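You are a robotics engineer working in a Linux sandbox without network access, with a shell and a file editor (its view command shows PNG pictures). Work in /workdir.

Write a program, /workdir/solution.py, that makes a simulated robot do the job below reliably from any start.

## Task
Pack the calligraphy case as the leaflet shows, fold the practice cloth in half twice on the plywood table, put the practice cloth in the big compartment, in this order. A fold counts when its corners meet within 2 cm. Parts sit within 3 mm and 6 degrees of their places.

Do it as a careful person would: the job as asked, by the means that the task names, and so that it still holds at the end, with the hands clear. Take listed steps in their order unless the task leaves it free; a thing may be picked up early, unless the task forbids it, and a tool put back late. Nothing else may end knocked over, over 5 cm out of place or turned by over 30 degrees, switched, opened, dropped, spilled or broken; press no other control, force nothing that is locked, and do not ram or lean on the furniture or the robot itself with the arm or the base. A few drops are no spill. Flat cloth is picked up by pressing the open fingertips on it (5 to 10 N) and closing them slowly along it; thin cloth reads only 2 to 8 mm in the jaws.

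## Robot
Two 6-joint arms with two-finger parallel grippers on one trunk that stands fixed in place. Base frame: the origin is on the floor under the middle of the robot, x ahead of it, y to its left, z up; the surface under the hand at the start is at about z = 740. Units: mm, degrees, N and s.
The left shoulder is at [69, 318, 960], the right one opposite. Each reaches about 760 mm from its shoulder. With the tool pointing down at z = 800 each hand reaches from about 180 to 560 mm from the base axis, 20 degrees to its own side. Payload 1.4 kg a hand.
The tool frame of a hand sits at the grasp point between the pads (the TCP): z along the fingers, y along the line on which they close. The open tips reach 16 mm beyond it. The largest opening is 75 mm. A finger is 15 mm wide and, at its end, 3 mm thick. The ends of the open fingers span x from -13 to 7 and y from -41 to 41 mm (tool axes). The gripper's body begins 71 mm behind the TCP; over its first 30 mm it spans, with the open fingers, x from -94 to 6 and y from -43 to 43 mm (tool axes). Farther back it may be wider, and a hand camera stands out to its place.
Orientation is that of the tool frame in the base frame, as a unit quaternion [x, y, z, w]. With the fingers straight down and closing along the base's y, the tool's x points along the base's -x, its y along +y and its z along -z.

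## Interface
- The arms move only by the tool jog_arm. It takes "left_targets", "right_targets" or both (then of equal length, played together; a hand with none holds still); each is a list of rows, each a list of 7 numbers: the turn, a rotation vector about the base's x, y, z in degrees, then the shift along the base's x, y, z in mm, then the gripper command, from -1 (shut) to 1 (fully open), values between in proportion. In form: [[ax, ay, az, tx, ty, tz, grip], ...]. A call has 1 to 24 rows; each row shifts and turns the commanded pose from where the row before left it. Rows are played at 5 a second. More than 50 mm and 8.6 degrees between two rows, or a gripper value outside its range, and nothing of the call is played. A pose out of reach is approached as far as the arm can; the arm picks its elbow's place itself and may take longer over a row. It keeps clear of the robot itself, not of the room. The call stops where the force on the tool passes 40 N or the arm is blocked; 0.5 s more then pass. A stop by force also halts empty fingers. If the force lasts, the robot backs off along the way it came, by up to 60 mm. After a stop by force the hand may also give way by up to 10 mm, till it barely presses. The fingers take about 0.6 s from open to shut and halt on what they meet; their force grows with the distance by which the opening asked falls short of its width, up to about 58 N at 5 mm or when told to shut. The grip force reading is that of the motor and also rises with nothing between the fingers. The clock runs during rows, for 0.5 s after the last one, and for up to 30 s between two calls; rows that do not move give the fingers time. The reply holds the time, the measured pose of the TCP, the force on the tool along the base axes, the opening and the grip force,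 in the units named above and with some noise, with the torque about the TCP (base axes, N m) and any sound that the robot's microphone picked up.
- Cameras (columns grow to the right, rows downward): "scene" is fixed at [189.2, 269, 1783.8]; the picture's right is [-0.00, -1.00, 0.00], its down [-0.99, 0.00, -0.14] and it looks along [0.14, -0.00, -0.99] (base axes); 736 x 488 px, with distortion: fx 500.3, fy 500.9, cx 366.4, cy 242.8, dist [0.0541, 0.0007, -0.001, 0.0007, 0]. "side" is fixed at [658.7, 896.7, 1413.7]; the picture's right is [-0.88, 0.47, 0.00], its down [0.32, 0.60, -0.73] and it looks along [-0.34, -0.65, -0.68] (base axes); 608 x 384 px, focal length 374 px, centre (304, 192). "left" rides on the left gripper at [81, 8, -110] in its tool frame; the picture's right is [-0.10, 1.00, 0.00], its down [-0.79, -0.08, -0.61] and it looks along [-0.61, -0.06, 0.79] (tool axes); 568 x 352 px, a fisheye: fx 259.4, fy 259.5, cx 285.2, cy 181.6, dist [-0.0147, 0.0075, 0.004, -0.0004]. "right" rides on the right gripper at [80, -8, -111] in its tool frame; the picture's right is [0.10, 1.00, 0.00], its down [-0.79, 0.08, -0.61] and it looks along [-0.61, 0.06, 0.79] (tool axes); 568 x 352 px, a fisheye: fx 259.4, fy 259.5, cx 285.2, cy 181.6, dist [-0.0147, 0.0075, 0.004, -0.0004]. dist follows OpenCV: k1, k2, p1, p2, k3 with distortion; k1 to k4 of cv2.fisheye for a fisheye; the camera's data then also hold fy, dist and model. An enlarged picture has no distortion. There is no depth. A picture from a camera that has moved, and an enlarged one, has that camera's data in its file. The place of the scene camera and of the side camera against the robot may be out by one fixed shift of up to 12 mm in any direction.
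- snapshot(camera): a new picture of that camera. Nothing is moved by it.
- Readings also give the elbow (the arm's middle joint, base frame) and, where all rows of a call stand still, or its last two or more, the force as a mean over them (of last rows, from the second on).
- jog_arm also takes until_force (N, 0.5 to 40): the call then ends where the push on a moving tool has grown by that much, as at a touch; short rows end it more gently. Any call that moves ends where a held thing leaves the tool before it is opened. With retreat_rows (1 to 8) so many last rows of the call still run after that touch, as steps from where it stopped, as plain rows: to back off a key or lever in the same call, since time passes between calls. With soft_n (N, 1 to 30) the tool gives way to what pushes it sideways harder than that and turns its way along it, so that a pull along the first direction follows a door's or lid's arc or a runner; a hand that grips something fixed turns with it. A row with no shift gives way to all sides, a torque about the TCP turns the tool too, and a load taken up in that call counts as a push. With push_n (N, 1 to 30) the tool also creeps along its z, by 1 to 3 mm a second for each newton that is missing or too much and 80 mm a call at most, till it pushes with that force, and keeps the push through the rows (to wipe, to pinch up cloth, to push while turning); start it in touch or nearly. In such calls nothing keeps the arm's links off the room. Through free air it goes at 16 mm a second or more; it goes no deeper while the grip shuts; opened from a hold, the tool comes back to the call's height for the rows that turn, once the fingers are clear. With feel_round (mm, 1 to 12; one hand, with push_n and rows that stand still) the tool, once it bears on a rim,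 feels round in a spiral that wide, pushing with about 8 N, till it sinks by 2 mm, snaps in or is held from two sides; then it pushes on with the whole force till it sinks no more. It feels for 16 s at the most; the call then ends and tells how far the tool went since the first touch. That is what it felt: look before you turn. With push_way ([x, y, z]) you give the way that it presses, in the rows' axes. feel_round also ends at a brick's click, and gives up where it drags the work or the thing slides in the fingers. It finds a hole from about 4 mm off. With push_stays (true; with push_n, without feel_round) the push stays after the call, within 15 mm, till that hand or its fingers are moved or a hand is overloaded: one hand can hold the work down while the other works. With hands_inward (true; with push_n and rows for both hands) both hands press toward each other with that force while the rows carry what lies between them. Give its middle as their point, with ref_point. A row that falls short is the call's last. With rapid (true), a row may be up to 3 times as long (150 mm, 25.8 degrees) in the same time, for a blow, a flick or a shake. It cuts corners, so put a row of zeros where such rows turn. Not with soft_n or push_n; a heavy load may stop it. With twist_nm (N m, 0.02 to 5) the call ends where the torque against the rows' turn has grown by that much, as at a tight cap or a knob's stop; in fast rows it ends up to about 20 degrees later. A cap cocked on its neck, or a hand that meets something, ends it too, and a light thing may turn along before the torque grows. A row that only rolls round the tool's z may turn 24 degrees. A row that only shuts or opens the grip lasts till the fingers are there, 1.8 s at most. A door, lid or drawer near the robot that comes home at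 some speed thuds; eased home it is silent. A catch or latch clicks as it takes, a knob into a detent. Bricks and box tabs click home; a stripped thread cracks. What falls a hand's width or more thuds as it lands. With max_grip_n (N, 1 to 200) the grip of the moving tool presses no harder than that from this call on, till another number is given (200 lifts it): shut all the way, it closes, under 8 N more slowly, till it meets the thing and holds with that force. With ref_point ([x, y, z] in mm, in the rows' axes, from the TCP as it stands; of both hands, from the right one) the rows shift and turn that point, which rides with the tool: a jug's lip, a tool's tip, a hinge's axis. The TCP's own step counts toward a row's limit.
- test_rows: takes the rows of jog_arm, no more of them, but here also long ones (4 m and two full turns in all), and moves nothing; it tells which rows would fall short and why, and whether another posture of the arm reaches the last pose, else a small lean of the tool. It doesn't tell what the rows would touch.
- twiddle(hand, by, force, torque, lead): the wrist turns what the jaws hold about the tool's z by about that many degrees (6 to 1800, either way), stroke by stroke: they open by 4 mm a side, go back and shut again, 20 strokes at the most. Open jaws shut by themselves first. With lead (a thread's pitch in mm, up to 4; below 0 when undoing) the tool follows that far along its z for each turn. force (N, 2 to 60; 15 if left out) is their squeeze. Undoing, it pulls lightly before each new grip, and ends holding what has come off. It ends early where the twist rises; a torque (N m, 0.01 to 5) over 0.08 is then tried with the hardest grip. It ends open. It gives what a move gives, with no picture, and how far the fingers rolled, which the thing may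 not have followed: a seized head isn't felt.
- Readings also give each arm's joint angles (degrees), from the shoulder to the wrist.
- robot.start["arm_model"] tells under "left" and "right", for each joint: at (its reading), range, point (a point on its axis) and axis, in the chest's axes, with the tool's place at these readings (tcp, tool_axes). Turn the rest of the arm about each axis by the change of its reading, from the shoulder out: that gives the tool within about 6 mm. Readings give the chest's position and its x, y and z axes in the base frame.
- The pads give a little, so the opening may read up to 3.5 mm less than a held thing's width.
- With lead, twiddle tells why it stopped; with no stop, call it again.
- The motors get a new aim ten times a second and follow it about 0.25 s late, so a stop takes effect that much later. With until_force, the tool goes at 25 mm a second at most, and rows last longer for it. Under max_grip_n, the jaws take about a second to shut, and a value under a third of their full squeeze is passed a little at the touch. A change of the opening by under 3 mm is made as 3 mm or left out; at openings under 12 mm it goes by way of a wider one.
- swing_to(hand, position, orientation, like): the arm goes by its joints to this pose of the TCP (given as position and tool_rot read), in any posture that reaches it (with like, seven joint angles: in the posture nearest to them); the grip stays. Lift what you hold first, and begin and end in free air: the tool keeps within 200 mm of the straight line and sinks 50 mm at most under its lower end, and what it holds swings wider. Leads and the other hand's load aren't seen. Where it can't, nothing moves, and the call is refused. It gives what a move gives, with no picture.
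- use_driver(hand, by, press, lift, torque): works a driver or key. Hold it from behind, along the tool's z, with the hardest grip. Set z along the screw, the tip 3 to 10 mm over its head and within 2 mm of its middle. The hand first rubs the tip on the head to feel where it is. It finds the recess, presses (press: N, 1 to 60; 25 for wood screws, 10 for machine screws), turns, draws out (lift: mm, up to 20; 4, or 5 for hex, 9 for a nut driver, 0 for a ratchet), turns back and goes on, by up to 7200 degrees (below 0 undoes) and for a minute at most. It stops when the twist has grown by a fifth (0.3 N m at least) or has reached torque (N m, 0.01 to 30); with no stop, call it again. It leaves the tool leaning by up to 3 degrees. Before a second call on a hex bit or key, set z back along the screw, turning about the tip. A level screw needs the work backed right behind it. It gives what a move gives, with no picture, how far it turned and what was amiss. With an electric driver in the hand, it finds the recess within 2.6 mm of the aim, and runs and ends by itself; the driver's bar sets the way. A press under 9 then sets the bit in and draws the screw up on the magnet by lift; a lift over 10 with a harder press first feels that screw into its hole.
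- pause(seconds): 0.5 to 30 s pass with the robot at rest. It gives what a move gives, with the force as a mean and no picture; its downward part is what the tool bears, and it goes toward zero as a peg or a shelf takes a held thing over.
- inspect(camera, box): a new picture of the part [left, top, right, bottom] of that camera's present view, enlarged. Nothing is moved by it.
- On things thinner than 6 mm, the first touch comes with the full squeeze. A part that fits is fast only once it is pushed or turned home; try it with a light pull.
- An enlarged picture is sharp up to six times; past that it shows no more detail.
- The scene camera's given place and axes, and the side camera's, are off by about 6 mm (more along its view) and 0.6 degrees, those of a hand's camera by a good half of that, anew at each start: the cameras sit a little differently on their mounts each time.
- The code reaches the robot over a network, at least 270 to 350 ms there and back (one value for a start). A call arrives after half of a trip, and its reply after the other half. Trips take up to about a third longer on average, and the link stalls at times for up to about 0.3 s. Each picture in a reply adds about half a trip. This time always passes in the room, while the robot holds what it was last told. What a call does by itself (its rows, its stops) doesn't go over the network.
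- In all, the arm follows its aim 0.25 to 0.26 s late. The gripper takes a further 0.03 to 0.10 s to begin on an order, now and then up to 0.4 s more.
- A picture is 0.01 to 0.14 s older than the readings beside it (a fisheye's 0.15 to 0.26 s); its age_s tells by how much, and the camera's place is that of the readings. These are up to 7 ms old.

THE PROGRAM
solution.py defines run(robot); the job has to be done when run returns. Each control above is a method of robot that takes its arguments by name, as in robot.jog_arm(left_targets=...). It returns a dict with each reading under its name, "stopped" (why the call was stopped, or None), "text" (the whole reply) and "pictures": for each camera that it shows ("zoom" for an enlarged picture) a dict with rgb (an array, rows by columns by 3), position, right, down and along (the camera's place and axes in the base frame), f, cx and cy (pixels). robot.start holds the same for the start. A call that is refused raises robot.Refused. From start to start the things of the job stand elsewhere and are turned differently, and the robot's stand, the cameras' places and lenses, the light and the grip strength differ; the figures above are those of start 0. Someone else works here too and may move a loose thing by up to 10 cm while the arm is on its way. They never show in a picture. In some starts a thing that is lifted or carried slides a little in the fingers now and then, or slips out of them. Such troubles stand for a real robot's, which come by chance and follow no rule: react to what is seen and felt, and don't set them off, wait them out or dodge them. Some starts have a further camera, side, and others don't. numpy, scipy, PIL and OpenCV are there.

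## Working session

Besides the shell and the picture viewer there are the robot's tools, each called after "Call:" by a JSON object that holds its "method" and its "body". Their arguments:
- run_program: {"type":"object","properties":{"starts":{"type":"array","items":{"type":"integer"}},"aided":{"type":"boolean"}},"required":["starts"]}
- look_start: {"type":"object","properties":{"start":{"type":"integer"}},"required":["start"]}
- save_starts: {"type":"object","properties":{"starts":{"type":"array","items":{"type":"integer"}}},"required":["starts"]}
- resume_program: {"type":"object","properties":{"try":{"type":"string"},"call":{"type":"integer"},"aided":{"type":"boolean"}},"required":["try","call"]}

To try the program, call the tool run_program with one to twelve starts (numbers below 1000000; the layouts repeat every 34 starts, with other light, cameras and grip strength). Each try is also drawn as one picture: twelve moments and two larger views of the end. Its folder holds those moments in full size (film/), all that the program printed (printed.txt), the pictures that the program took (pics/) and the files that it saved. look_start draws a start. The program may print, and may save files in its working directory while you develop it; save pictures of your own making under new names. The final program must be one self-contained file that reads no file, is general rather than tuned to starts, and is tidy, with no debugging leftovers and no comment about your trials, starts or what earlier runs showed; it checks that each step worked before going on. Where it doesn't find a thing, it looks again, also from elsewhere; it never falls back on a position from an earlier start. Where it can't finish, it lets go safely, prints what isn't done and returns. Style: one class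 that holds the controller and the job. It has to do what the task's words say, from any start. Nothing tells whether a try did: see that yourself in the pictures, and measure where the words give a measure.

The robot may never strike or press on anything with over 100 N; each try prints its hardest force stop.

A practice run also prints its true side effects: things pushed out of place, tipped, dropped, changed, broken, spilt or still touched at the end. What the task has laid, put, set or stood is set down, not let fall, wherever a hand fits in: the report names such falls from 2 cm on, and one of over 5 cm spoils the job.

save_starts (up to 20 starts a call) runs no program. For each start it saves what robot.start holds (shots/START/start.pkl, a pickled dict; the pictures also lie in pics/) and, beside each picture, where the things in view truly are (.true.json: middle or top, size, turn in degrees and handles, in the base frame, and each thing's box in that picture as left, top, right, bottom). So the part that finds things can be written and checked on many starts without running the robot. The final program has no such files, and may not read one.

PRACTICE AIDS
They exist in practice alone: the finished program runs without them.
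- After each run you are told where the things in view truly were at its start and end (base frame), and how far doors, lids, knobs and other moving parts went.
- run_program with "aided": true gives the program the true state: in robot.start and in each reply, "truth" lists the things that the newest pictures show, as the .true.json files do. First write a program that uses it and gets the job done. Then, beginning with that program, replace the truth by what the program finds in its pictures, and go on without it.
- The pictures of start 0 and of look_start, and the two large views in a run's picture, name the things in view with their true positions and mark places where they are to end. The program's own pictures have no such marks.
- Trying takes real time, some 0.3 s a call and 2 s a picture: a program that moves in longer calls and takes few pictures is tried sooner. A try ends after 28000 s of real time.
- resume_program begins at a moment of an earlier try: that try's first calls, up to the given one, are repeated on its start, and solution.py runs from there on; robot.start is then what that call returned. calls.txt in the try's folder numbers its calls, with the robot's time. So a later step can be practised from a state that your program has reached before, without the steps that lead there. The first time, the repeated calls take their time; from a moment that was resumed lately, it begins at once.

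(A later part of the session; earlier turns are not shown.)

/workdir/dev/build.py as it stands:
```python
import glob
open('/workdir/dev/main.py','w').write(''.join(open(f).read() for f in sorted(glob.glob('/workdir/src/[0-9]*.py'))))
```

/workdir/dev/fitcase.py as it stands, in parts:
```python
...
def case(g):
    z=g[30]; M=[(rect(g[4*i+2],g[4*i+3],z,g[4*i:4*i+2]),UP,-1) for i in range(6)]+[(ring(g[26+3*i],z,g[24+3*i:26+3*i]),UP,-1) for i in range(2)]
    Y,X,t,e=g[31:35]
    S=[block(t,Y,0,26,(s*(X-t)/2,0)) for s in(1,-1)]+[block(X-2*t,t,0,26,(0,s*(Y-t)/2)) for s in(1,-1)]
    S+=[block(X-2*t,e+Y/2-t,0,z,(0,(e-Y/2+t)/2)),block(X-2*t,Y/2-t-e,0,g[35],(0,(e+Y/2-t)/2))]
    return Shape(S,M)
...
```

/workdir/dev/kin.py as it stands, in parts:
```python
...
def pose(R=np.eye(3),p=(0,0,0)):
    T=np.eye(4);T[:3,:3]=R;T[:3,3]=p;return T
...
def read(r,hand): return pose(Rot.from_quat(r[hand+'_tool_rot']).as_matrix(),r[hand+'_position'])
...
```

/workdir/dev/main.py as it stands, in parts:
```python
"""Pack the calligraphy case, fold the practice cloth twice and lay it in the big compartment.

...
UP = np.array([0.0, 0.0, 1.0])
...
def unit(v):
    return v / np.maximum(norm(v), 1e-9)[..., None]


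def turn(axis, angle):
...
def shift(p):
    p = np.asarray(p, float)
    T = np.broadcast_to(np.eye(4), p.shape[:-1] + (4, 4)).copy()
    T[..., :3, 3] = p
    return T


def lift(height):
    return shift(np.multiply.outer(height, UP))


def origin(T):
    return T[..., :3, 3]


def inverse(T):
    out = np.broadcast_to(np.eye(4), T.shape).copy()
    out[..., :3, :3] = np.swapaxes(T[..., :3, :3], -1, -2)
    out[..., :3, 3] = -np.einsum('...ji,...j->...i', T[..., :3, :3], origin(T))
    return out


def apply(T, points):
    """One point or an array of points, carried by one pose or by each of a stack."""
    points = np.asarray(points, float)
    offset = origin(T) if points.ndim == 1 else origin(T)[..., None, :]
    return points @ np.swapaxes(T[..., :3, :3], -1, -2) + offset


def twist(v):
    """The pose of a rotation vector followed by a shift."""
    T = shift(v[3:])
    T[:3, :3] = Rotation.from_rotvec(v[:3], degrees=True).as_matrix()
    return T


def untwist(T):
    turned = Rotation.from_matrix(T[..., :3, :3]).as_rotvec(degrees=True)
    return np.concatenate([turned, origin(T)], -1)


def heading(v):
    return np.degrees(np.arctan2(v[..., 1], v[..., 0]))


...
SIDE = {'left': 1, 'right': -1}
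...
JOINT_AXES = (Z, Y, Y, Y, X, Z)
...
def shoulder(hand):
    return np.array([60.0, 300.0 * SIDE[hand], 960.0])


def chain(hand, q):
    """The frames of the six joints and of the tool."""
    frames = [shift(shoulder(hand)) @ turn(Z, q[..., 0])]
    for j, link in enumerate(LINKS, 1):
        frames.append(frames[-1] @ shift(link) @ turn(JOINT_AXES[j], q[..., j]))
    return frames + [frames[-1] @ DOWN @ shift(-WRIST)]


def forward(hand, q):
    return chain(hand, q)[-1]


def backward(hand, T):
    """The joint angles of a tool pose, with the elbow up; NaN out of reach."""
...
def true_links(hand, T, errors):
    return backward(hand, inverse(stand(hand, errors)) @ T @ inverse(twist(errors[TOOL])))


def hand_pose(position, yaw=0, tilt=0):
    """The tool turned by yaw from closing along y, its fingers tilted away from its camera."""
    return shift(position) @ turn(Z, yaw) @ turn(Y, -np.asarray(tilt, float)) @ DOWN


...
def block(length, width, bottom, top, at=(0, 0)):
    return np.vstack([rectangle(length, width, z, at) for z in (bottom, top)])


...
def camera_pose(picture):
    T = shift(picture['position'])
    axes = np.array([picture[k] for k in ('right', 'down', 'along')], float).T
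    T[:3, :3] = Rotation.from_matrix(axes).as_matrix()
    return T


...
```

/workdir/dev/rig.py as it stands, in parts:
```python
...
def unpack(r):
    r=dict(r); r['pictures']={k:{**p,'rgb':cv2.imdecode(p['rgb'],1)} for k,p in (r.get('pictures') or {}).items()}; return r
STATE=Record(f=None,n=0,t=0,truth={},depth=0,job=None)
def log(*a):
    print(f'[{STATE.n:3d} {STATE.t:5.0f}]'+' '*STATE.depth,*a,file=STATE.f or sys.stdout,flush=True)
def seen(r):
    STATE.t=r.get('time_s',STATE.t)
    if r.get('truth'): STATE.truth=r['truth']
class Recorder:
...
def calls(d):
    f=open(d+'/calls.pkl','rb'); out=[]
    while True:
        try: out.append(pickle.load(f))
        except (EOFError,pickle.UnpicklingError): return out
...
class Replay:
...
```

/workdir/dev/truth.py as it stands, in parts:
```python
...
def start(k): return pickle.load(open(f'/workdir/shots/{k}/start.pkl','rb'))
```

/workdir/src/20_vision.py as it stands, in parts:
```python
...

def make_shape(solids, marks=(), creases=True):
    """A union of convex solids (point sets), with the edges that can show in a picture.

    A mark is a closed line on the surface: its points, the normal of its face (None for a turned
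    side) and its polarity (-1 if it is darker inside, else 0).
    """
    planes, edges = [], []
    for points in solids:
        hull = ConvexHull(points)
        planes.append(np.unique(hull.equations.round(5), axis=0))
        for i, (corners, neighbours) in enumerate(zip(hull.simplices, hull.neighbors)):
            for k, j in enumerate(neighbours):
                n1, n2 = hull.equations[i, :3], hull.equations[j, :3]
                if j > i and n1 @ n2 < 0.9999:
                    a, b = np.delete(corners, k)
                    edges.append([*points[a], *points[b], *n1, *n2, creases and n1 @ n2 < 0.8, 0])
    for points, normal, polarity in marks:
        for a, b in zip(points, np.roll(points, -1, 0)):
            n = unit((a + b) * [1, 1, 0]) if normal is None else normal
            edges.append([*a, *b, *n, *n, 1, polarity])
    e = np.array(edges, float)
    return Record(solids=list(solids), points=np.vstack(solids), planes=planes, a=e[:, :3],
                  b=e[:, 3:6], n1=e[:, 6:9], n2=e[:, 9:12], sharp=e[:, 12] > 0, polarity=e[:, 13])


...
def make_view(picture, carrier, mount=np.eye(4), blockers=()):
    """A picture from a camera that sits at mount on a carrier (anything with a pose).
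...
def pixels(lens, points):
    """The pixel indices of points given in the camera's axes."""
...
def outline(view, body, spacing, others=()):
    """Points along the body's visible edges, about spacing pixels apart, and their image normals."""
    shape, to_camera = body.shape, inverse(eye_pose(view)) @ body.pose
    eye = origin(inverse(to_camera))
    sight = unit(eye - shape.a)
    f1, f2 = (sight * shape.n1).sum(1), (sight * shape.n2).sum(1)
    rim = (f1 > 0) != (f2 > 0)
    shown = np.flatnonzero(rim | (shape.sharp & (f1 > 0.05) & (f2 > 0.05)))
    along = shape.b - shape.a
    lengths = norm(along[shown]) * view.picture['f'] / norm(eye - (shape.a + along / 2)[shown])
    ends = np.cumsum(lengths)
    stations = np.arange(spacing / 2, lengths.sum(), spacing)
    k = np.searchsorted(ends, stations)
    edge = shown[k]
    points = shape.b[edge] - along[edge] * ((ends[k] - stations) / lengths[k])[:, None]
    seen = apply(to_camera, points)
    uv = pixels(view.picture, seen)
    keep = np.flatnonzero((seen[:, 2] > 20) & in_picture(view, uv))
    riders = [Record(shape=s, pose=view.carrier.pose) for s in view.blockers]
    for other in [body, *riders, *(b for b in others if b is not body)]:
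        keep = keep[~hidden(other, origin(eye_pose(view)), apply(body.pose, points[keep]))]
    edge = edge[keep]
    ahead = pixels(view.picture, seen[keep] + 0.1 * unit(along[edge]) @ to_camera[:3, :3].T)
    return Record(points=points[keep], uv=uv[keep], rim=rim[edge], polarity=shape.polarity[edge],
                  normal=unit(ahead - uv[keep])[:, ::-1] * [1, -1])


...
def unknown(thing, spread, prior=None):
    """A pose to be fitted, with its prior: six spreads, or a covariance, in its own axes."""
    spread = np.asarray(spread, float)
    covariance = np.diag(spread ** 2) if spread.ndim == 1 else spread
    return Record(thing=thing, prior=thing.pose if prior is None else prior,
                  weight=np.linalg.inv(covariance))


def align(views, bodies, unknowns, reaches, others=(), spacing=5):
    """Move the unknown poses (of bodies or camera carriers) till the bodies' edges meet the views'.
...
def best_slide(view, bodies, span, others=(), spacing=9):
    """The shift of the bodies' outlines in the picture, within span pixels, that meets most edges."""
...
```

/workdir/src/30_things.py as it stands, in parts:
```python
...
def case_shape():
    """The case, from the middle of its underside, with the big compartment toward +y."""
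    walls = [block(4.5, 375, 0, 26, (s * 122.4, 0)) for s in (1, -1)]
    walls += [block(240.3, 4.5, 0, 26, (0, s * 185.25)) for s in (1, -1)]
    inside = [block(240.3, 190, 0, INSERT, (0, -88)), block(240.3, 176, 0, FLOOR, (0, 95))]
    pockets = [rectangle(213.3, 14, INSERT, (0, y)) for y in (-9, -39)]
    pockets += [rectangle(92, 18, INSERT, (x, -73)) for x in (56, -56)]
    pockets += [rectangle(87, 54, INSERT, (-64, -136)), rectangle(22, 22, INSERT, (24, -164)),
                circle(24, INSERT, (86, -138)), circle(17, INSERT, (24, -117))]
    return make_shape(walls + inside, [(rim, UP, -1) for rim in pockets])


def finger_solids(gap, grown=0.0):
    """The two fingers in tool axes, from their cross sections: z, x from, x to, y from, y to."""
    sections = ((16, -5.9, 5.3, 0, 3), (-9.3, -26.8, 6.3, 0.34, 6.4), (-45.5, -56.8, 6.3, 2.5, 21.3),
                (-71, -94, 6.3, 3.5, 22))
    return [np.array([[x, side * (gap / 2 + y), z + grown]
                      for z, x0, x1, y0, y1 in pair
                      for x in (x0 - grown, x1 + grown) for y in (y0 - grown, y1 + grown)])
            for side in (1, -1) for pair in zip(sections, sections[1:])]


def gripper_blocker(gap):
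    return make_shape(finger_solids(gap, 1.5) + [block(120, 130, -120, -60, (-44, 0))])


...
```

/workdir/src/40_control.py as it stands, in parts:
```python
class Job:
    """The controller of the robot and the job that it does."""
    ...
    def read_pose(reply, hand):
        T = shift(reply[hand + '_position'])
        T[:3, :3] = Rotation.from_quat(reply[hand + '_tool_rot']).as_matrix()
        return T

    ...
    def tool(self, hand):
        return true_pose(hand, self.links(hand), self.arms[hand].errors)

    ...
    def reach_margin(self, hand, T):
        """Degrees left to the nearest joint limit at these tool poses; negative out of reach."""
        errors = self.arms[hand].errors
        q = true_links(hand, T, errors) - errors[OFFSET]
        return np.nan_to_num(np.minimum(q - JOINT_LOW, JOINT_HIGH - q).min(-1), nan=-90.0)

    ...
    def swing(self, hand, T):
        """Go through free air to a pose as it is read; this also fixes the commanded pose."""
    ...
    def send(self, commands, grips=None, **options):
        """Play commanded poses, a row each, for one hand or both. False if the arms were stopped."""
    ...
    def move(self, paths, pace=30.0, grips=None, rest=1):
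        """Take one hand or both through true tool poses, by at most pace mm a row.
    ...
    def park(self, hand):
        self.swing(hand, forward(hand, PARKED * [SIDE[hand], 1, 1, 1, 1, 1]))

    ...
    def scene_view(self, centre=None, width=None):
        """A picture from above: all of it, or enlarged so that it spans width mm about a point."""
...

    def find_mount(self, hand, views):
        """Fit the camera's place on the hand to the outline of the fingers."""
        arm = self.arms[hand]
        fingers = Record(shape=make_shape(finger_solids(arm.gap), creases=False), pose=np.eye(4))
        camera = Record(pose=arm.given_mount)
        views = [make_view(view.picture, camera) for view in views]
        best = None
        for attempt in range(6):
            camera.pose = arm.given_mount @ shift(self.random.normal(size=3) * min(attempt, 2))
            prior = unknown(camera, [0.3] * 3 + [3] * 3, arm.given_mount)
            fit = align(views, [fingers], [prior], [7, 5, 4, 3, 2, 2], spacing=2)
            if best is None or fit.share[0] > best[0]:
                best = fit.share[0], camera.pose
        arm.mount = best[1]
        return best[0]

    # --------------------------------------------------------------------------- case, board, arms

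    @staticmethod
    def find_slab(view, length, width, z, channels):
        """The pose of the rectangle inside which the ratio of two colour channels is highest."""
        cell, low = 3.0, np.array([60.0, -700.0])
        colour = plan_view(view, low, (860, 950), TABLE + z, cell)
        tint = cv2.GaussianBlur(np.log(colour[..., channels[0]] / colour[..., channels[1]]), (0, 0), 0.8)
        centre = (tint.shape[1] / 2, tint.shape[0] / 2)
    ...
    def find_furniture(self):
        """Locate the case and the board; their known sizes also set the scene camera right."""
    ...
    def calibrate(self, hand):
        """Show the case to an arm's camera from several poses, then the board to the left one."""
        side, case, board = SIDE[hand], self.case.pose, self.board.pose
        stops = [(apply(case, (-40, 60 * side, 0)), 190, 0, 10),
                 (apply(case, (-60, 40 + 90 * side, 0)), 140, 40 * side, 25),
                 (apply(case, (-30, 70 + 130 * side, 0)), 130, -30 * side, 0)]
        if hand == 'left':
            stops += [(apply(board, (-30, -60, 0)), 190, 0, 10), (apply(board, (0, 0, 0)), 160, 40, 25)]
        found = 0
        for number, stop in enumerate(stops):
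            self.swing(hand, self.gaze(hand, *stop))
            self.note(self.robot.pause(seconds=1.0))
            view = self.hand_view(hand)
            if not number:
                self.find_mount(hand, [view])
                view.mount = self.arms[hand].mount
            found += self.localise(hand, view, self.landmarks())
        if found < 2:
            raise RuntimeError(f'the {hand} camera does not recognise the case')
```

```bash
cd /workdir && python - <<'EOF'
p='src/20_vision.py'; s=open(p).read()
s=s.replace("""                    a, b = np.delete(corners, k)
                    edges.append([*points[a], *points[b], *n1, *n2, creases and n1 @ n2 < 0.8, 0])
""","""                    a, b = points[np.delete(corners, k)]
                    if np.cross(n1, n2) @ (b - a) < 0:
                        a, b = b, a
                    edges.append([*a, *b, *n1, *n2, n1 @ n2 < 0.8, 0])
""")
s=s.replace("def make_shape(solids, marks=(), creases=True):","def make_shape(solids, marks=()):")
s=s.replace("""    ahead = pixels(view.picture, seen[keep] + 0.1 * unit(along[edge]) @ to_camera[:3, :3].T)
""","""    way = unit(along[edge]) * np.where(f1[edge] > 0, 0.1, -0.1)[:, None]
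    ahead = pixels(view.picture, seen[keep] + way @ to_camera[:3, :3].T)
""")
s=s.replace("normal=unit(ahead - uv[keep])[:, ::-1] * [1, -1])","normal=unit(ahead - uv[keep])[:, ::-1] * [-1, 1])")
s=s.replace("side) and its polarity (-1 if it is darker inside, else 0).","side) and its polarity (1 if it is darker inside, else 0).")
s=s.replace('''"""Points along the body's visible edges, about spacing pixels apart, and their image normals."""''','''"""Points along the body's visible edges, spacing pixels apart, and their outward normals."""''')
open(p,'w').write(s)
p='src/30_things.py'; s=open(p).read()
s=s.replace("[(rim, UP, -1) for rim in pockets]","[(rim, UP, 1) for rim in pockets]")
s=s.replace("def gripper_blocker(gap):",'''def finger_outline(gap):
    """The fingers' ends as dark silhouettes, without the seams between their sections."""
    shape = make_shape(finger_solids(gap)[::2] + finger_solids(gap)[1::2])
    low, high = np.sort([shape.a[:, 2], shape.b[:, 2]], 0)
    kept = (low > -50) & ((high > low) | (low > 0))
    for key in ('a', 'b', 'n1', 'n2'):
        setattr(shape, key, getattr(shape, key)[kept])
    shape.sharp, shape.polarity = np.zeros(kept.sum(), bool), np.ones(kept.sum())
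    return shape


def gripper_blocker(gap):''').replace("make_shape(finger_solids(gap)[::2] + finger_solids(gap)[1::2])","make_shape(finger_solids(gap))")
s=s.replace("""                (-71, -94, 6.3, 3.5, 22))
    return [""","""                (-71, -94, 6.3, 3.5, 22))
    return [""")
s=s.replace("""            for side in (1, -1) for pair in zip(sections, sections[1:])]""","""            for pair in zip(sections, sections[1:]) for side in (1, -1)]""")
open(p,'w').write(s)
p='src/40_control.py'; s=open(p).read()
a=s.index("    def find_mount"); b=s.index("    # --------------------------------------------------------------------------- case, board, arms")
s=s[:a]+'''    def find_mount(self, hand, picture):
        """Fit the camera's place on the hand to the outline of the fingers."""
        arm = self.arms[hand]
        fingers = Record(shape=finger_outline(arm.gap), pose=np.eye(4))
        camera = Record(pose=None)
        view, best = make_view(picture, camera), (0, arm.mount)
        for depth in (0, 3, -3):
            camera.pose = arm.given_mount @ lift(depth)
            slide = best_slide(view, [fingers], 16, spacing=3) * 115 / picture['f']
            camera.pose = camera.pose @ shift([*-slide, 0])
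            prior = unknown(camera, [0.3] * 3 + [3] * 3, arm.given_mount)
            fit = align([view], [fingers], [prior], [6, 4, 3, 2, 2], spacing=2)
            best = max(best, (fit.share[0], camera.pose), key=lambda pair: pair[0])
        arm.mount = best[1]
        return best[0]

'''+s[b:]
s=s.replace("self.find_mount(hand, [view])","self.find_mount(hand, view.picture)")
open(p,'w').write(s)
EOF
python dev/build.py; python - <<'EOF'
import sys; sys.path.insert(0,'/workdir/dev')
from rig import *
for d in ('runs/010_start9','runs/010_start13'):
    C=calls(d); j=Job(Replay(d))
    for h in ('right','left'):
        for p in [unpack(c[2])['pictures'][h] for c in C if c[0]=='snapshot' and c[1]['camera']==h][0:8:3]: j.find_mount(h,p)
j=Job(Replay(d))
for h in SIDE: j.park(h)
j.find_furniture()
EOF
```

```text
[  0     0] mount right 0.9100755648330529 [  80.16   -9.47 -111.08] [-0.11  0.09  0.16 -1.61  0.27 -0.76]
[  0     0] mount right 0.8916856156041225 [  80.1    -9.48 -111.07] [-0.08  0.09  0.16 -1.62  0.31 -0.72]
[  0     0] mount right 0.9094076655052264 [  80.17   -9.45 -111.05] [-0.13  0.08  0.16 -1.59  0.25 -0.74]
[  0     0] mount left 0.9124057853678793 [  78.76   10.23 -112.31] [-0.1   0.09  0.01  3.67  0.98 -0.97]
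[  0     0] mount left 0.8940211213631912 [  78.7    10.24 -112.42] [-0.05  0.09  0.01  3.68  1.1  -1.02]
[  0     0] mount left 0.9237654015628828 [  78.69   10.28 -112.33] [-0.06  0.08  0.01  3.72  1.04 -0.95]
[  0     0] mount right 0.9084280839365119 [  81.78   -6.85 -110.02] [-0.09  0.01 -0.19  1.17 -1.15 -0.52]
[  0     0] mount right 0.814580117368532 [  81.68   -6.88 -110.21] [-0.03  0.03 -0.17  1.14 -0.95 -0.61]
[  0     0] mount right 0.9124445969219407 [  81.74   -6.75 -109.94] [-0.06 -0.02 -0.19  1.27 -1.16 -0.43]
[  0     0] mount left 0.8782624790113266 [  79.93    8.92 -108.32] [-0.15 -0.09 -0.09 -0.06 -0.26  2.78]
[  0     0] mount left 0.8984614192825002 [  79.99    8.9  -108.4 ] [-0.21 -0.09 -0.1  -0.08 -0.27  2.67]
[  0     0] mount left 0.8314343791237402 [  80.03    8.87 -108.6 ] [-0.19 -0.06 -0.06 -0.11 -0.17  2.49]
[  5     4] case [   0.     -0.      0.07  396.6  -139.98  740.  ] board [ -0.     0.    -0.8  408.48 514.84 740.  ] [0.98 0.83] cam [ 0.3  -0.56  0.12  0.95  0.64  2.87]
```

```bash
cd /workdir && cat > dev/t10.py <<'EOF'
import sys; sys.path.insert(0,'/workdir/dev')
from rig import *
def J6(h,q):
    fr=chain(h,q); return np.array([np.r_[np.cross(F[:3,a],origin(fr[-1])-origin(F))/1000,F[:3,a]] for F,a in zip(fr,JOINT_AXES)]).T
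D=[]
for d in sys.argv[1:]:
    cmd={}
    for name,kw,r in calls(d):
        if name=='swing_to':
            T=shift(kw['position']); T[:3,:3]=Rotation.from_quat(kw['orientation']).as_matrix(); cmd[kw['hand']]=T
        if name=='jog_arm':
            for h in SIDE:
                for row in kw.get(h+'_targets',[]):
                    T=cmd[h].copy(); T[:3,:3]=twist(np.array(row[:6]))[:3,:3]@T[:3,:3]; T[:3,3]+=row[3:6]; cmd[h]=T
        if name in('jog_arm','pause'):
            for h in cmd:
                q=backward(h,Job.read_pose(r,h)); D.append((h,q,backward(h,cmd[h])-q,np.array(r.get(h+'_mean force',r[h+'_contact_force'])),np.array(r[h+'_ft_torque'])))
D=[x for x in D if abs(x[1][0])<72]
for lam in (0,.01,.03,.05,.1):
  for w in (1,):
    A=[];b=[]
    for h,q,e,F,Mo in D:
        j=J6(h,q); G=np.linalg.solve(j@j.T+lam**2*np.eye(6),j); S=np.r_[[1]*3,[15]*3][:,None]
        A.append(-G*np.radians(e)*S); b.append(np.r_[F,Mo]*S[:,0])
    A=np.vstack(A);b=np.concatenate(b); x=np.linalg.lstsq(A,b,rcond=None)[0]; print(lam,x,'res',(A@x-b).reshape(-1,6).std(0),b.reshape(-1,6).std(0))
EOF
python dev/t10.py runs/010_start9 runs/010_start13
```

```text
0 [2.05 2.01 3.33 2.29 3.82 5.35] res [4.08 2.65 1.64 1.11 1.04 0.43] [4.36 2.86 1.83 0.87 0.95 0.94]
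0.01 [2.06 2.02 3.46 2.23 3.82 5.36] res [4.08 2.65 1.64 1.11 1.04 0.42] [4.36 2.86 1.83 0.87 0.95 0.94]
0.03 [2.16 2.09 4.49 1.7  3.84 5.46] res [4.04 2.64 1.64 1.12 1.11 0.42] [4.36 2.86 1.83 0.87 0.95 0.94]
0.05 [2.35 2.18 6.45 0.78 3.88 5.65] res [3.99 2.61 1.63 1.11 1.21 0.42] [4.36 2.86 1.83 0.87 0.95 0.94]
0.1 [ 3.23  2.15 16.   -2.77  4.06  6.46] res [3.81 2.55 1.61 1.08 1.47 0.4 ] [4.36 2.86 1.83 0.87 0.95 0.94]
```

```bash
cd /workdir && python - <<'EOF'
s=open('dev/t10.py').read()
s=s[:s.index('for lam')]+'''
for name in ('F pinv','F trans','M pinv','M trans','M wrist'):
  for lam in (0,.05,.1):
    A=[];b=[]
    for h,q,e,F,Mo in D:
        j=J6(h,q); j=j[:3] if name[0]=='F' else j[3:]
        if 'wrist' in name: j=j*[0,0,0,1,1,1]
        G=np.linalg.solve(j@j.T+lam**2*np.eye(3),j) if 'trans' not in name else j
        A.append(-G*np.radians(e)); b.append(F if name[0]=='F' else Mo)
    A=np.vstack(A);b=np.concatenate(b); x=np.linalg.lstsq(A,b,rcond=None)[0]; print(name,lam,x,'res',(A@x-b).reshape(-1,3).std(0).round(3).tolist(),b.reshape(-1,3).std(0))
'''
open('dev/t10.py','w').write(s)
EOF
python dev/t10.py runs/010_start9 runs/010_start13
```

```text
F pinv 0 [ 66.85  36.18 211.4   35.43  20.35  31.53] res [2.055, 1.106, 0.941] [4.36 2.86 1.83]
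F pinv 0.05 [ 67.96  37.62 215.26  36.31  21.01  35.29] res [2.062, 1.11, 0.921] [4.36 2.86 1.83]
F pinv 0.1 [ 71.29  41.7  226.22  38.83  23.03  46.96] res [2.083, 1.124, 0.873] [4.36 2.86 1.83]
F trans 0 [ 431.66  157.74  875.71  277.41  271.62 1627.91] res [2.796, 1.756, 1.273] [4.36 2.86 1.83]
F trans 0.05 [ 431.66  157.74  875.71  277.41  271.62 1627.91] res [2.796, 1.756, 1.273] [4.36 2.86 1.83]
F trans 0.1 [ 431.66  157.74  875.71  277.41  271.62 1627.91] res [2.796, 1.756, 1.273] [4.36 2.86 1.83]
M pinv 0 [-0.38 -0.39 -0.33 15.2   6.56 11.04] res [0.029, 0.032, 0.027] [0.06 0.06 0.06]
M pinv 0.05 [-0.38 -0.39 -0.33 15.21  6.58 11.06] res [0.029, 0.032, 0.027] [0.06 0.06 0.06]
M pinv 0.1 [-0.38 -0.39 -0.33 15.25  6.62 11.1 ] res [0.028, 0.032, 0.027] [0.06 0.06 0.06]
M trans 0 [-0.21 -0.21 -0.24  4.97  5.83  5.51] res [0.026, 0.032, 0.025] [0.06 0.06 0.06]
M trans 0.05 [-0.21 -0.21 -0.24  4.97  5.83  5.51] res [0.026, 0.032, 0.025] [0.06 0.06 0.06]
M trans 0.1 [-0.21 -0.21 -0.24  4.97  5.83  5.51] res [0.026, 0.032, 0.025] [0.06 0.06 0.06]
M wrist 0 [0.   0.   0.   5.06 5.83 5.45] res [0.027, 0.033, 0.028] [0.06 0.06 0.06]
M wrist 0.05 [0.   0.   0.   5.07 5.85 5.46] res [0.027, 0.033, 0.028] [0.06 0.06 0.06]
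M wrist 0.1 [ 0.   -0.    0.    5.12  5.89  5.51] res [0.027, 0.033, 0.028] [0.06 0.06 0.06]
```

```bash
cd /workdir && cat > dev/lab.py <<'EOF'
from rig import *
import re
def start_number(): return int(re.search(r'start(\d+)',os.getcwd()).group(1))
class Lab(Job):
    shots=0
    def setup(s):
        for h in SIDE: s.park(h)
        s.find_furniture(); b=origin(s.board.pose)
        c=s.true('calligraphy case',s.robot.start['truth']); 
        s.tw=s.case.pose@inverse(shift([*c['centre'][:2],740])) if c else s.case.pose@inverse(shift([*(np.array(s.true('big compartment')['top'][:2])-(0,95)),740]))
        for dx in(-110,130): s.scene_view(b+(dx,-20,0),520)
        for h in ('right','left'): s.calibrate(h); s.park(h)
    def true(s,name,t=None):
        x=[x for x in (t or STATE.truth) if x['name']==name]; return x[0] if x else None
    def corners(s): return apply(s.tw,s.true('practice cloth')['own_corners'])
    def shot(s,tag,centre=None,width=600,cam='scene'):
        if cam=='scene': p=s.scene_view(centre,width).picture
        elif cam=='side':
            if 'side' not in s.robot.start['pictures']: return
            L=s.robot.start['pictures']['side']; X_=apply(inverse(camera_pose(L)),centre); size=np.array(L['rgb'].shape[1::-1]); box=size*min(1,width*L['f']/X_[2]/size[0]); c=np.clip(pixels(L,X_)-box/2,0,size-box)
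            p=s.robot.inspect(camera='side',box=np.r_[c,c+box].astype(int).tolist())['pictures']['zoom']
        else: p=s.robot.snapshot(camera=cam)['pictures'][cam]
        cv2.imwrite(f'x{s.shots:02d}_{tag}.png',p['rgb'][:,:,::-1]); s.shots+=1
        c=s.true('practice cloth')
        if c: log(tag,np.array(c['own_corners']).round().astype(int).tolist(),c.get('lies_open'),c['top_z'])
    def tip_pose(s,P,R):
        T=R.copy(); T[:3,3]=P-R[:3,2]*16+UP*5.6*abs(R[2,0]); return T
    def clear(s,hand,T):
        pts=apply(T,np.vstack([block(108,124,-120,-62,(-42,0)),block(30,30,-125,-95,(81,8*SIDE[hand]))]))
        return ~((pts[...,0]<172)&(pts[...,2]<905)).any(-1)
    def pinch_pose(s,hand,P,closing):
        best=None
        for yaw in (closing-90,closing+90):
            for tilt in range(-35,46,5):
                T=s.tip_pose(P,hand_pose((0,0,0),yaw,tilt)); m=s.reach_margin(hand,T)
                cost=abs(tilt)+0.1*abs(true_links(hand,T,s.arms[hand].errors)[5])+max(0,8-m)*3
                if m>1 and s.clear(hand,T) and (best is None or cost<best[0]): best=cost,T,yaw,tilt
        log('pinch pose',hand,P,best[2:]); return best[1]
    def reachable(s,hand,P,R):
        az=heading(P-shoulder(hand))
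        for t in range(0,60,3):
            T=s.tip_pose(P,turn(Z,az)@turn(Y,-t)@turn(Z,-az)@R)
            if s.reach_margin(hand,T)>3: return T
        raise RuntimeError(f'{hand} {P}')
    def pinch(s,poses,gap,force=7):
        for h,T in poses.items():
            s.swing(h,lift(110)@T)
        g={h:gap/37.5-1 for h in poses}
        s.move({h:[lift(z)@T for z in(70,40,20)] for h,T in poses.items()},20,g)
        s.move({h:[lift(z)@T for z in(10,2)] for h,T in poses.items()},5)
        still=lambda n:{h:np.repeat(s.arms[h].command[None],n,0) for h in poses}
        s.send(still(16),{h:np.r_[[g[h]]*6,np.linspace(g[h],-1,9)[1:],-1,-1] for h in poses},push_n=force,push_way=[0,0,-1])
        for h in poses: log('pinched',h,s.arms[h].gap,origin(s.tool(h))-origin(poses[h]),untwist(s.tool(h)@inverse(poses[h]))[:3])
    def unpress(s,hands):
        s.send({h:lift(np.array([15,30,45.]))@s.arms[h].command for h in hands})
        for h in hands: s.swing(h,forward(h,s.arms[h].q))
EOF
cat > solution.py <<'EOF'
import sys; sys.path.insert(0,'/workdir/dev')
from lab import *
def run(robot):
    j=Lab(Recorder(robot)); j.setup(); v=start_number()//34
    j.shot('flat',origin(j.case.pose)+(16,359,0),700)
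    C=j.corners(); C=C[np.argsort(C[:,0])]; near=C[:2][np.argsort(C[:2,1])]; mid=C.mean(0)
    gap,ang,inx,iny=[(30,0,12,15),(30,0,21,15),(36,45,15,15),(30,90,12,12)][v]
    P={}; poses={}
    for h,c in zip(('right','left'),near):
        sg=-SIDE[h]; P[h]=np.array([c[0]+inx,c[1]+sg*iny,741.]); poses[h]=j.pinch_pose(h,P[h],ang*sg)
    j.pinch(poses,gap)
    for h in P: j.shot('shut',cam=h)
    j.unpress(P); R={h:poses[h]@shift([0,0,0]) for h in P}
    for h in R: R[h]=R[h].copy(); R[h][:3,3]=0
    at=lambda h,x,z,dy=0:j.reachable(h,np.array([x,P[h][1]+dy,740+z]),R[h])
    x0=P['left'][0]
    j.move({h:[at(h,x0+10,80),at(h,x0+20,140),at(h,x0+20,190)] for h in P},20)
    j.shot('up',mid,700); j.shot('up',mid+(0,0,50),800,'side')
    C=j.corners(); far=C[np.argsort(C[:,0])][2:]; far=dict(zip(('right','left'),far[np.argsort(far[:,1])]))
    def way(h):
        e=far[h][0]-8; dy=far[h][1]-SIDE[h]*iny-P[h][1]
        return [at(h,e-165,165,dy/2),at(h,e-110,125,dy),at(h,e-55,75,dy),at(h,e-15,28,dy),at(h,e,8,dy)]
    j.move({h:way(h) for h in P},15)
    j.shot('down',mid,600,'side')
    for h in P: j.shot('down',cam=h)
    j.send({h:np.repeat(j.arms[h].command[None],4,0) for h in P},{h:np.linspace(-1,-0.2,5)[1:] for h in P})
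    j.move({h:[shift((10,0,20))@j.tool(h),shift((0,0,80))@j.tool(h)] for h in P},15)
    for h in P: j.park(h)
    j.shot('done',mid,600); j.shot('done',mid,600,'side')
    if v==0:
        h='left'; j.swing(h,hand_pose((330,300,830)))
        r=j.robot.test_rows(left_targets=[[0,0,0,-5,0,0,1]]*24); log(r)
    log('end')
EOF
```

```text
(no output)
```

Call:
{"method": "run_program", "body": {"starts": [0,34,68,102], "aided": true}}

```text
start 0: the program crashed; ended at 81 s after 55 calls; force stops 0; side effects: cal cloth is still touched; picture: runs/011_start0/film.png
truly, at the start (base frame, mm): beige writing brush middle [413.0, 578.0, 764.0], turned -90.0 degrees; brass paperweight middle [363.0, 670.0, 748.0], turned 84.0 degrees; brown writing brush middle [413.0, 538.0, 764.0], turned -90.0 degrees; brass paperweight middle [473.0, 623.0, 758.0], turned -90.0 degrees; ink stone middle [256.0, 414.0, 760.0], turned 9.0 degrees; black ink bottle middle [486.0, 493.0, 782.0], turned -90.0 degrees; stone seal middle [459.0, 388.0, 768.0], turned 10.0 degrees; seal paste pot middle [567.0, 606.0, 760.0], turned 93.0 degrees; ink stone cover middle [408.0, 455.0, 757.0], turned -90.0 degrees; paste pot cover middle [551.0, 484.0, 763.0], turned -132.0 degrees; practice cloth middle [414.0, 219.0, 741.0], its own corners [[240.0, 364.0, 741.0], [237.0, 90.0, 741.0], [580.0, 82.0, 741.0], [583.0, 355.0, 741.0]], 100% lying open; plywood table top [598.0, 205.0, 740.0], turned 90.0 degrees; big compartment top [398.0, -45.0, 744.0], turned -90.0 degrees; calligraphy case middle [398.0, -140.0, 753.0], turned -90.0 degrees; calligraphy parts board middle [413.0, 525.0, 750.0], turned -90.0 degrees
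truly, at the end (base frame, mm): beige writing brush middle [413.0, 578.0, 764.0], turned -90.0 degrees; brass paperweight middle [363.0, 670.0, 748.0], turned 84.0 degrees; brown writing brush middle [413.0, 538.0, 764.0], turned -90.0 degrees; brass paperweight middle [473.0, 623.0, 758.0], turned -90.0 degrees; ink stone middle [259.0, 416.0, 760.0], turned 19.0 degrees; black ink bottle middle [486.0, 493.0, 782.0], turned -90.0 degrees; stone seal middle [459.0, 388.0, 768.0], turned 10.0 degrees; seal paste pot middle [567.0, 606.0, 760.0], turned 93.0 degrees; ink stone cover middle [408.0, 455.0, 757.0], turned -90.0 degrees; paste pot cover middle [551.0, 484.0, 763.0], turned -132.0 degrees; practice cloth middle [416.0, 149.0, 747.0], its own corners [[281.0, 122.0, 741.0], [504.0, 51.0, 752.0], [522.0, 49.0, 757.0], [494.0, 308.0, 741.0]], 54% lying open; plywood table top [598.0, 205.0, 740.0], turned 90.0 degrees; big compartment top [398.0, -45.0, 744.0], turned -90.0 degrees; calligraphy parts board middle [413.0, 525.0, 750.0], turned -90.0 degrees; calligraphy leaflet middle [737.0, 238.0, 873.0], turned -91.0 degrees; calligraphy case middle [398.0, -140.0, 753.0], turned -90.0 degrees
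Traceback (most recent call last):
  File "solution.py", line 27, in run
    j.move({h:[shift((10,0,20))@j.tool(h),shift((0,0,80))@j.tool(h)] for h in P},15)
    ~~~~~~^^^^^^^^^^^^^^^^^^^^^^^^^^^^^^^^^^^^^^^^^^^^^^^^^^^^^^^^^^^^^^^^^^^^^^^^^^
  File "/workdir/dev/rig.py", line 53, in new
    r=old(*a,**k)
  File "/workdir/dev/main.py", line 603, in move
    raise RuntimeError(f'a pose is out of the {hand} arm\'s reach')
RuntimeError: a pose is out of the right arm's reach

start 34: the program crashed; ended at 66 s after 48 calls; force stops 0; side effects: cal cloth is still touched; picture: runs/011_start34/film.png
truly, at the start (base frame, mm): beige writing brush middle [413.0, 578.0, 764.0], turned -90.0 degrees; brass paperweight middle [363.0, 670.0, 748.0], turned 84.0 degrees; brown writing brush middle [413.0, 538.0, 764.0], turned -90.0 degrees; brass paperweight middle [473.0, 623.0, 758.0], turned -90.0 degrees; ink stone middle [256.0, 414.0, 760.0], turned 9.0 degrees; black ink bottle middle [486.0, 493.0, 782.0], turned -90.0 degrees; stone seal middle [459.0, 388.0, 768.0], turned 10.0 degrees; seal paste pot middle [567.0, 606.0, 760.0], turned 93.0 degrees; ink stone cover middle [408.0, 455.0, 757.0], turned -90.0 degrees; paste pot cover middle [551.0, 484.0, 763.0], turned -132.0 degrees; practice cloth middle [414.0, 219.0, 741.0], its own corners [[240.0, 364.0, 741.0], [237.0, 90.0, 741.0], [580.0, 82.0, 741.0], [583.0, 355.0, 741.0]], 100% lying open; plywood table top [598.0, 205.0, 740.0], turned 90.0 degrees; big compartment top [398.0, -45.0, 744.0], turned -90.0 degrees; calligraphy case middle [398.0, -140.0, 753.0], turned -90.0 degrees; calligraphy parts board middle [413.0, 525.0, 750.0], turned -90.0 degrees
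truly, at the end (base frame, mm): beige writing brush middle [413.0, 578.0, 764.0], turned -90.0 degrees; brass paperweight middle [363.0, 670.0, 748.0], turned 84.0 degrees; brown writing brush middle [413.0, 538.0, 764.0], turned -90.0 degrees; brass paperweight middle [473.0, 623.0, 758.0], turned -90.0 degrees; ink stone middle [258.0, 414.0, 760.0], turned 8.0 degrees; black ink bottle middle [486.0, 493.0, 782.0], turned -90.0 degrees; stone seal middle [459.0, 388.0, 768.0], turned 10.0 degrees; seal paste pot middle [567.0, 606.0, 760.0], turned 93.0 degrees; ink stone cover middle [408.0, 455.0, 757.0], turned -90.0 degrees; paste pot cover middle [551.0, 484.0, 763.0], turned -132.0 degrees; practice cloth middle [402.0, 210.0, 741.0], its own corners [[225.0, 348.0, 741.0], [234.0, 101.0, 741.0], [567.0, 74.0, 741.0], [568.0, 348.0, 741.0]], 100% lying open; plywood table top [598.0, 205.0, 740.0], turned 90.0 degrees; big compartment top [398.0, -45.0, 744.0], turned -90.0 degrees; calligraphy parts board middle [413.0, 525.0, 750.0], turned -90.0 degrees; calligraphy case middle [398.0, -140.0, 753.0], turned -90.0 degrees
Traceback (most recent call last):
  File "solution.py", line 13, in run
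    j.unpress(P); R={h:poses[h]@shift([0,0,0]) for h in P}
    ~~~~~~~~~^^^
  File "/workdir/dev/lab.py", line 56, in unpress
    for h in hands: s.swing(h,forward(h,s.arms[h].q))
                    ~~~~~~~^^^^^^^^^^^^^^^^^^^^^^^^^^
  File "/workdir/dev/main.py", line 567, in swing
    self.note(self.robot.swing_to(hand=hand, position=origin(T).tolist(),
              ~~~~~~~~~~~~~~~~~~~^^^^^^^^^^^^^^^^^^^^^^^^^^^^^^^^^^^^^^^^
  File "/workdir/dev/rig.py", line 24, in call
    try: r=getattr(s.robot,name)(**kw)
           ~~~~~~~~~~~~~~~~~~~~~^^^^^^
Refused: it found no way there; nothing moved

start 68: the program ran to its end; ended at 90 s after 61 calls; force stops 0; side effects: none; picture: runs/011_start68/film.png
truly, at the start (base frame, mm): beige writing brush middle [413.0, 578.0, 764.0], turned -90.0 degrees; brass paperweight middle [363.0, 670.0, 748.0], turned 84.0 degrees; brown writing brush middle [413.0, 538.0, 764.0], turned -90.0 degrees; brass paperweight middle [473.0, 623.0, 758.0], turned -90.0 degrees; ink stone middle [256.0, 414.0, 760.0], turned 9.0 degrees; black ink bottle middle [486.0, 493.0, 782.0], turned -90.0 degrees; stone seal middle [459.0, 388.0, 768.0], turned 10.0 degrees; seal paste pot middle [567.0, 606.0, 760.0], turned 93.0 degrees; ink stone cover middle [408.0, 455.0, 757.0], turned -90.0 degrees; paste pot cover middle [551.0, 484.0, 763.0], turned -132.0 degrees; practice cloth middle [414.0, 219.0, 741.0], its own corners [[240.0, 364.0, 741.0], [237.0, 90.0, 741.0], [580.0, 82.0, 741.0], [583.0, 355.0, 741.0]], 100% lying open; plywood table top [598.0, 205.0, 740.0], turned 90.0 degrees; big compartment top [398.0, -45.0, 744.0], turned -90.0 degrees; calligraphy parts board middle [413.0, 525.0, 750.0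], turned -90.0 degrees; calligraphy case middle [398.0, -140.0, 753.0], turned -90.0 degrees
truly, at the end (base frame, mm): beige writing brush middle [413.0, 578.0, 764.0], turned -90.0 degrees; brass paperweight middle [363.0, 670.0, 748.0], turned 84.0 degrees; brown writing brush middle [413.0, 538.0, 764.0], turned -90.0 degrees; brass paperweight middle [473.0, 623.0, 758.0], turned -90.0 degrees; ink stone middle [257.0, 414.0, 760.0], turned 4.0 degrees; black ink bottle middle [486.0, 493.0, 782.0], turned -90.0 degrees; stone seal middle [459.0, 388.0, 768.0], turned 10.0 degrees; seal paste pot middle [567.0, 606.0, 760.0], turned 93.0 degrees; ink stone cover middle [408.0, 455.0, 757.0], turned -90.0 degrees; paste pot cover middle [551.0, 484.0, 763.0], turned -132.0 degrees; practice cloth middle [432.0, 127.0, 752.0], its own corners [[316.0, 82.0, 741.0], [520.0, 74.0, 761.0], [562.0, 55.0, 741.0], [446.0, 302.0, 741.0]], 48% lying open; plywood table top [598.0, 205.0, 740.0], turned 90.0 degrees; big compartment top [395.0, -48.0, 744.0], turned -90.0 degrees; letter rail middle [371.0, -552.0, 759.0], turned -90.0 degrees; red letter tile middle [438.0, -573.0, 780.0], turned -90.0 degrees; orange letter tile middle [438.0, -531.0, 780.0], turned -90.0 degrees

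start 102: the program crashed; ended at 86 s after 57 calls; force stops 0; side effects: none; picture: runs/011_start102/film.png
truly, at the start (base frame, mm): beige writing brush middle [413.0, 578.0, 764.0], turned -90.0 degrees; brass paperweight middle [363.0, 670.0, 748.0], turned 84.0 degrees; brown writing brush middle [413.0, 538.0, 764.0], turned -90.0 degrees; brass paperweight middle [473.0, 623.0, 758.0], turned -90.0 degrees; ink stone middle [256.0, 414.0, 760.0], turned 9.0 degrees; black ink bottle middle [486.0, 493.0, 782.0], turned -90.0 degrees; stone seal middle [459.0, 388.0, 768.0], turned 10.0 degrees; seal paste pot middle [567.0, 606.0, 760.0], turned 93.0 degrees; ink stone cover middle [408.0, 455.0, 757.0], turned -90.0 degrees; paste pot cover middle [551.0, 484.0, 763.0], turned -132.0 degrees; practice cloth middle [414.0, 219.0, 741.0], its own corners [[240.0, 364.0, 741.0], [237.0, 90.0, 741.0], [580.0, 82.0, 741.0], [583.0, 355.0, 741.0]], 100% lying open; plywood table top [598.0, 205.0, 740.0], turned 90.0 degrees; big compartment top [398.0, -45.0, 744.0], turned -90.0 degrees; calligraphy case middle [398.0, -140.0, 753.0], turned -90.0 degrees; calligraphy parts board middle [413.0, 525.0, 750.0], turned -90.0 degrees
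truly, at the end (base frame, mm): beige writing brush middle [413.0, 578.0, 764.0], turned -90.0 degrees; brass paperweight middle [363.0, 670.0, 748.0], turned 84.0 degrees; brown writing brush middle [413.0, 538.0, 764.0], turned -90.0 degrees; brass paperweight middle [473.0, 623.0, 758.0], turned -90.0 degrees; ink stone middle [257.0, 415.0, 760.0], turned 2.0 degrees; black ink bottle middle [486.0, 493.0, 782.0], turned -90.0 degrees; stone seal middle [459.0, 388.0, 768.0], turned 10.0 degrees; seal paste pot middle [567.0, 606.0, 760.0], turned 93.0 degrees; ink stone cover middle [408.0, 455.0, 757.0], turned -90.0 degrees; paste pot cover middle [551.0, 484.0, 763.0], turned -132.0 degrees; practice cloth middle [411.0, 222.0, 741.0], its own corners [[238.0, 367.0, 741.0], [235.0, 99.0, 741.0], [575.0, 82.0, 741.0], [581.0, 356.0, 741.0]], 100% lying open; plywood table top [598.0, 205.0, 740.0], turned 90.0 degrees; big compartment top [398.0, -45.0, 744.0], turned -90.0 degrees; calligraphy leaflet middle [737.0, 238.0, 873.0], turned -91.0 degrees; calligraphy parts board middle [413.0, 525.0, 750.0], turned -90.0 degrees; calligraphy case middle [398.0, -140.0, 753.0], turned -90.0 degrees
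Traceback (most recent call last):
  File "solution.py", line 27, in run
    j.move({h:[shift((10,0,20))@j.tool(h),shift((0,0,80))@j.tool(h)] for h in P},15)
    ~~~~~~^^^^^^^^^^^^^^^^^^^^^^^^^^^^^^^^^^^^^^^^^^^^^^^^^^^^^^^^^^^^^^^^^^^^^^^^^^
  File "/workdir/dev/rig.py", line 53, in new
    r=old(*a,**k)
  File "/workdir/dev/main.py", line 603, in move
    raise RuntimeError(f'a pose is out of the {hand} arm\'s reach')
RuntimeError: a pose is out of the right arm's reach
```

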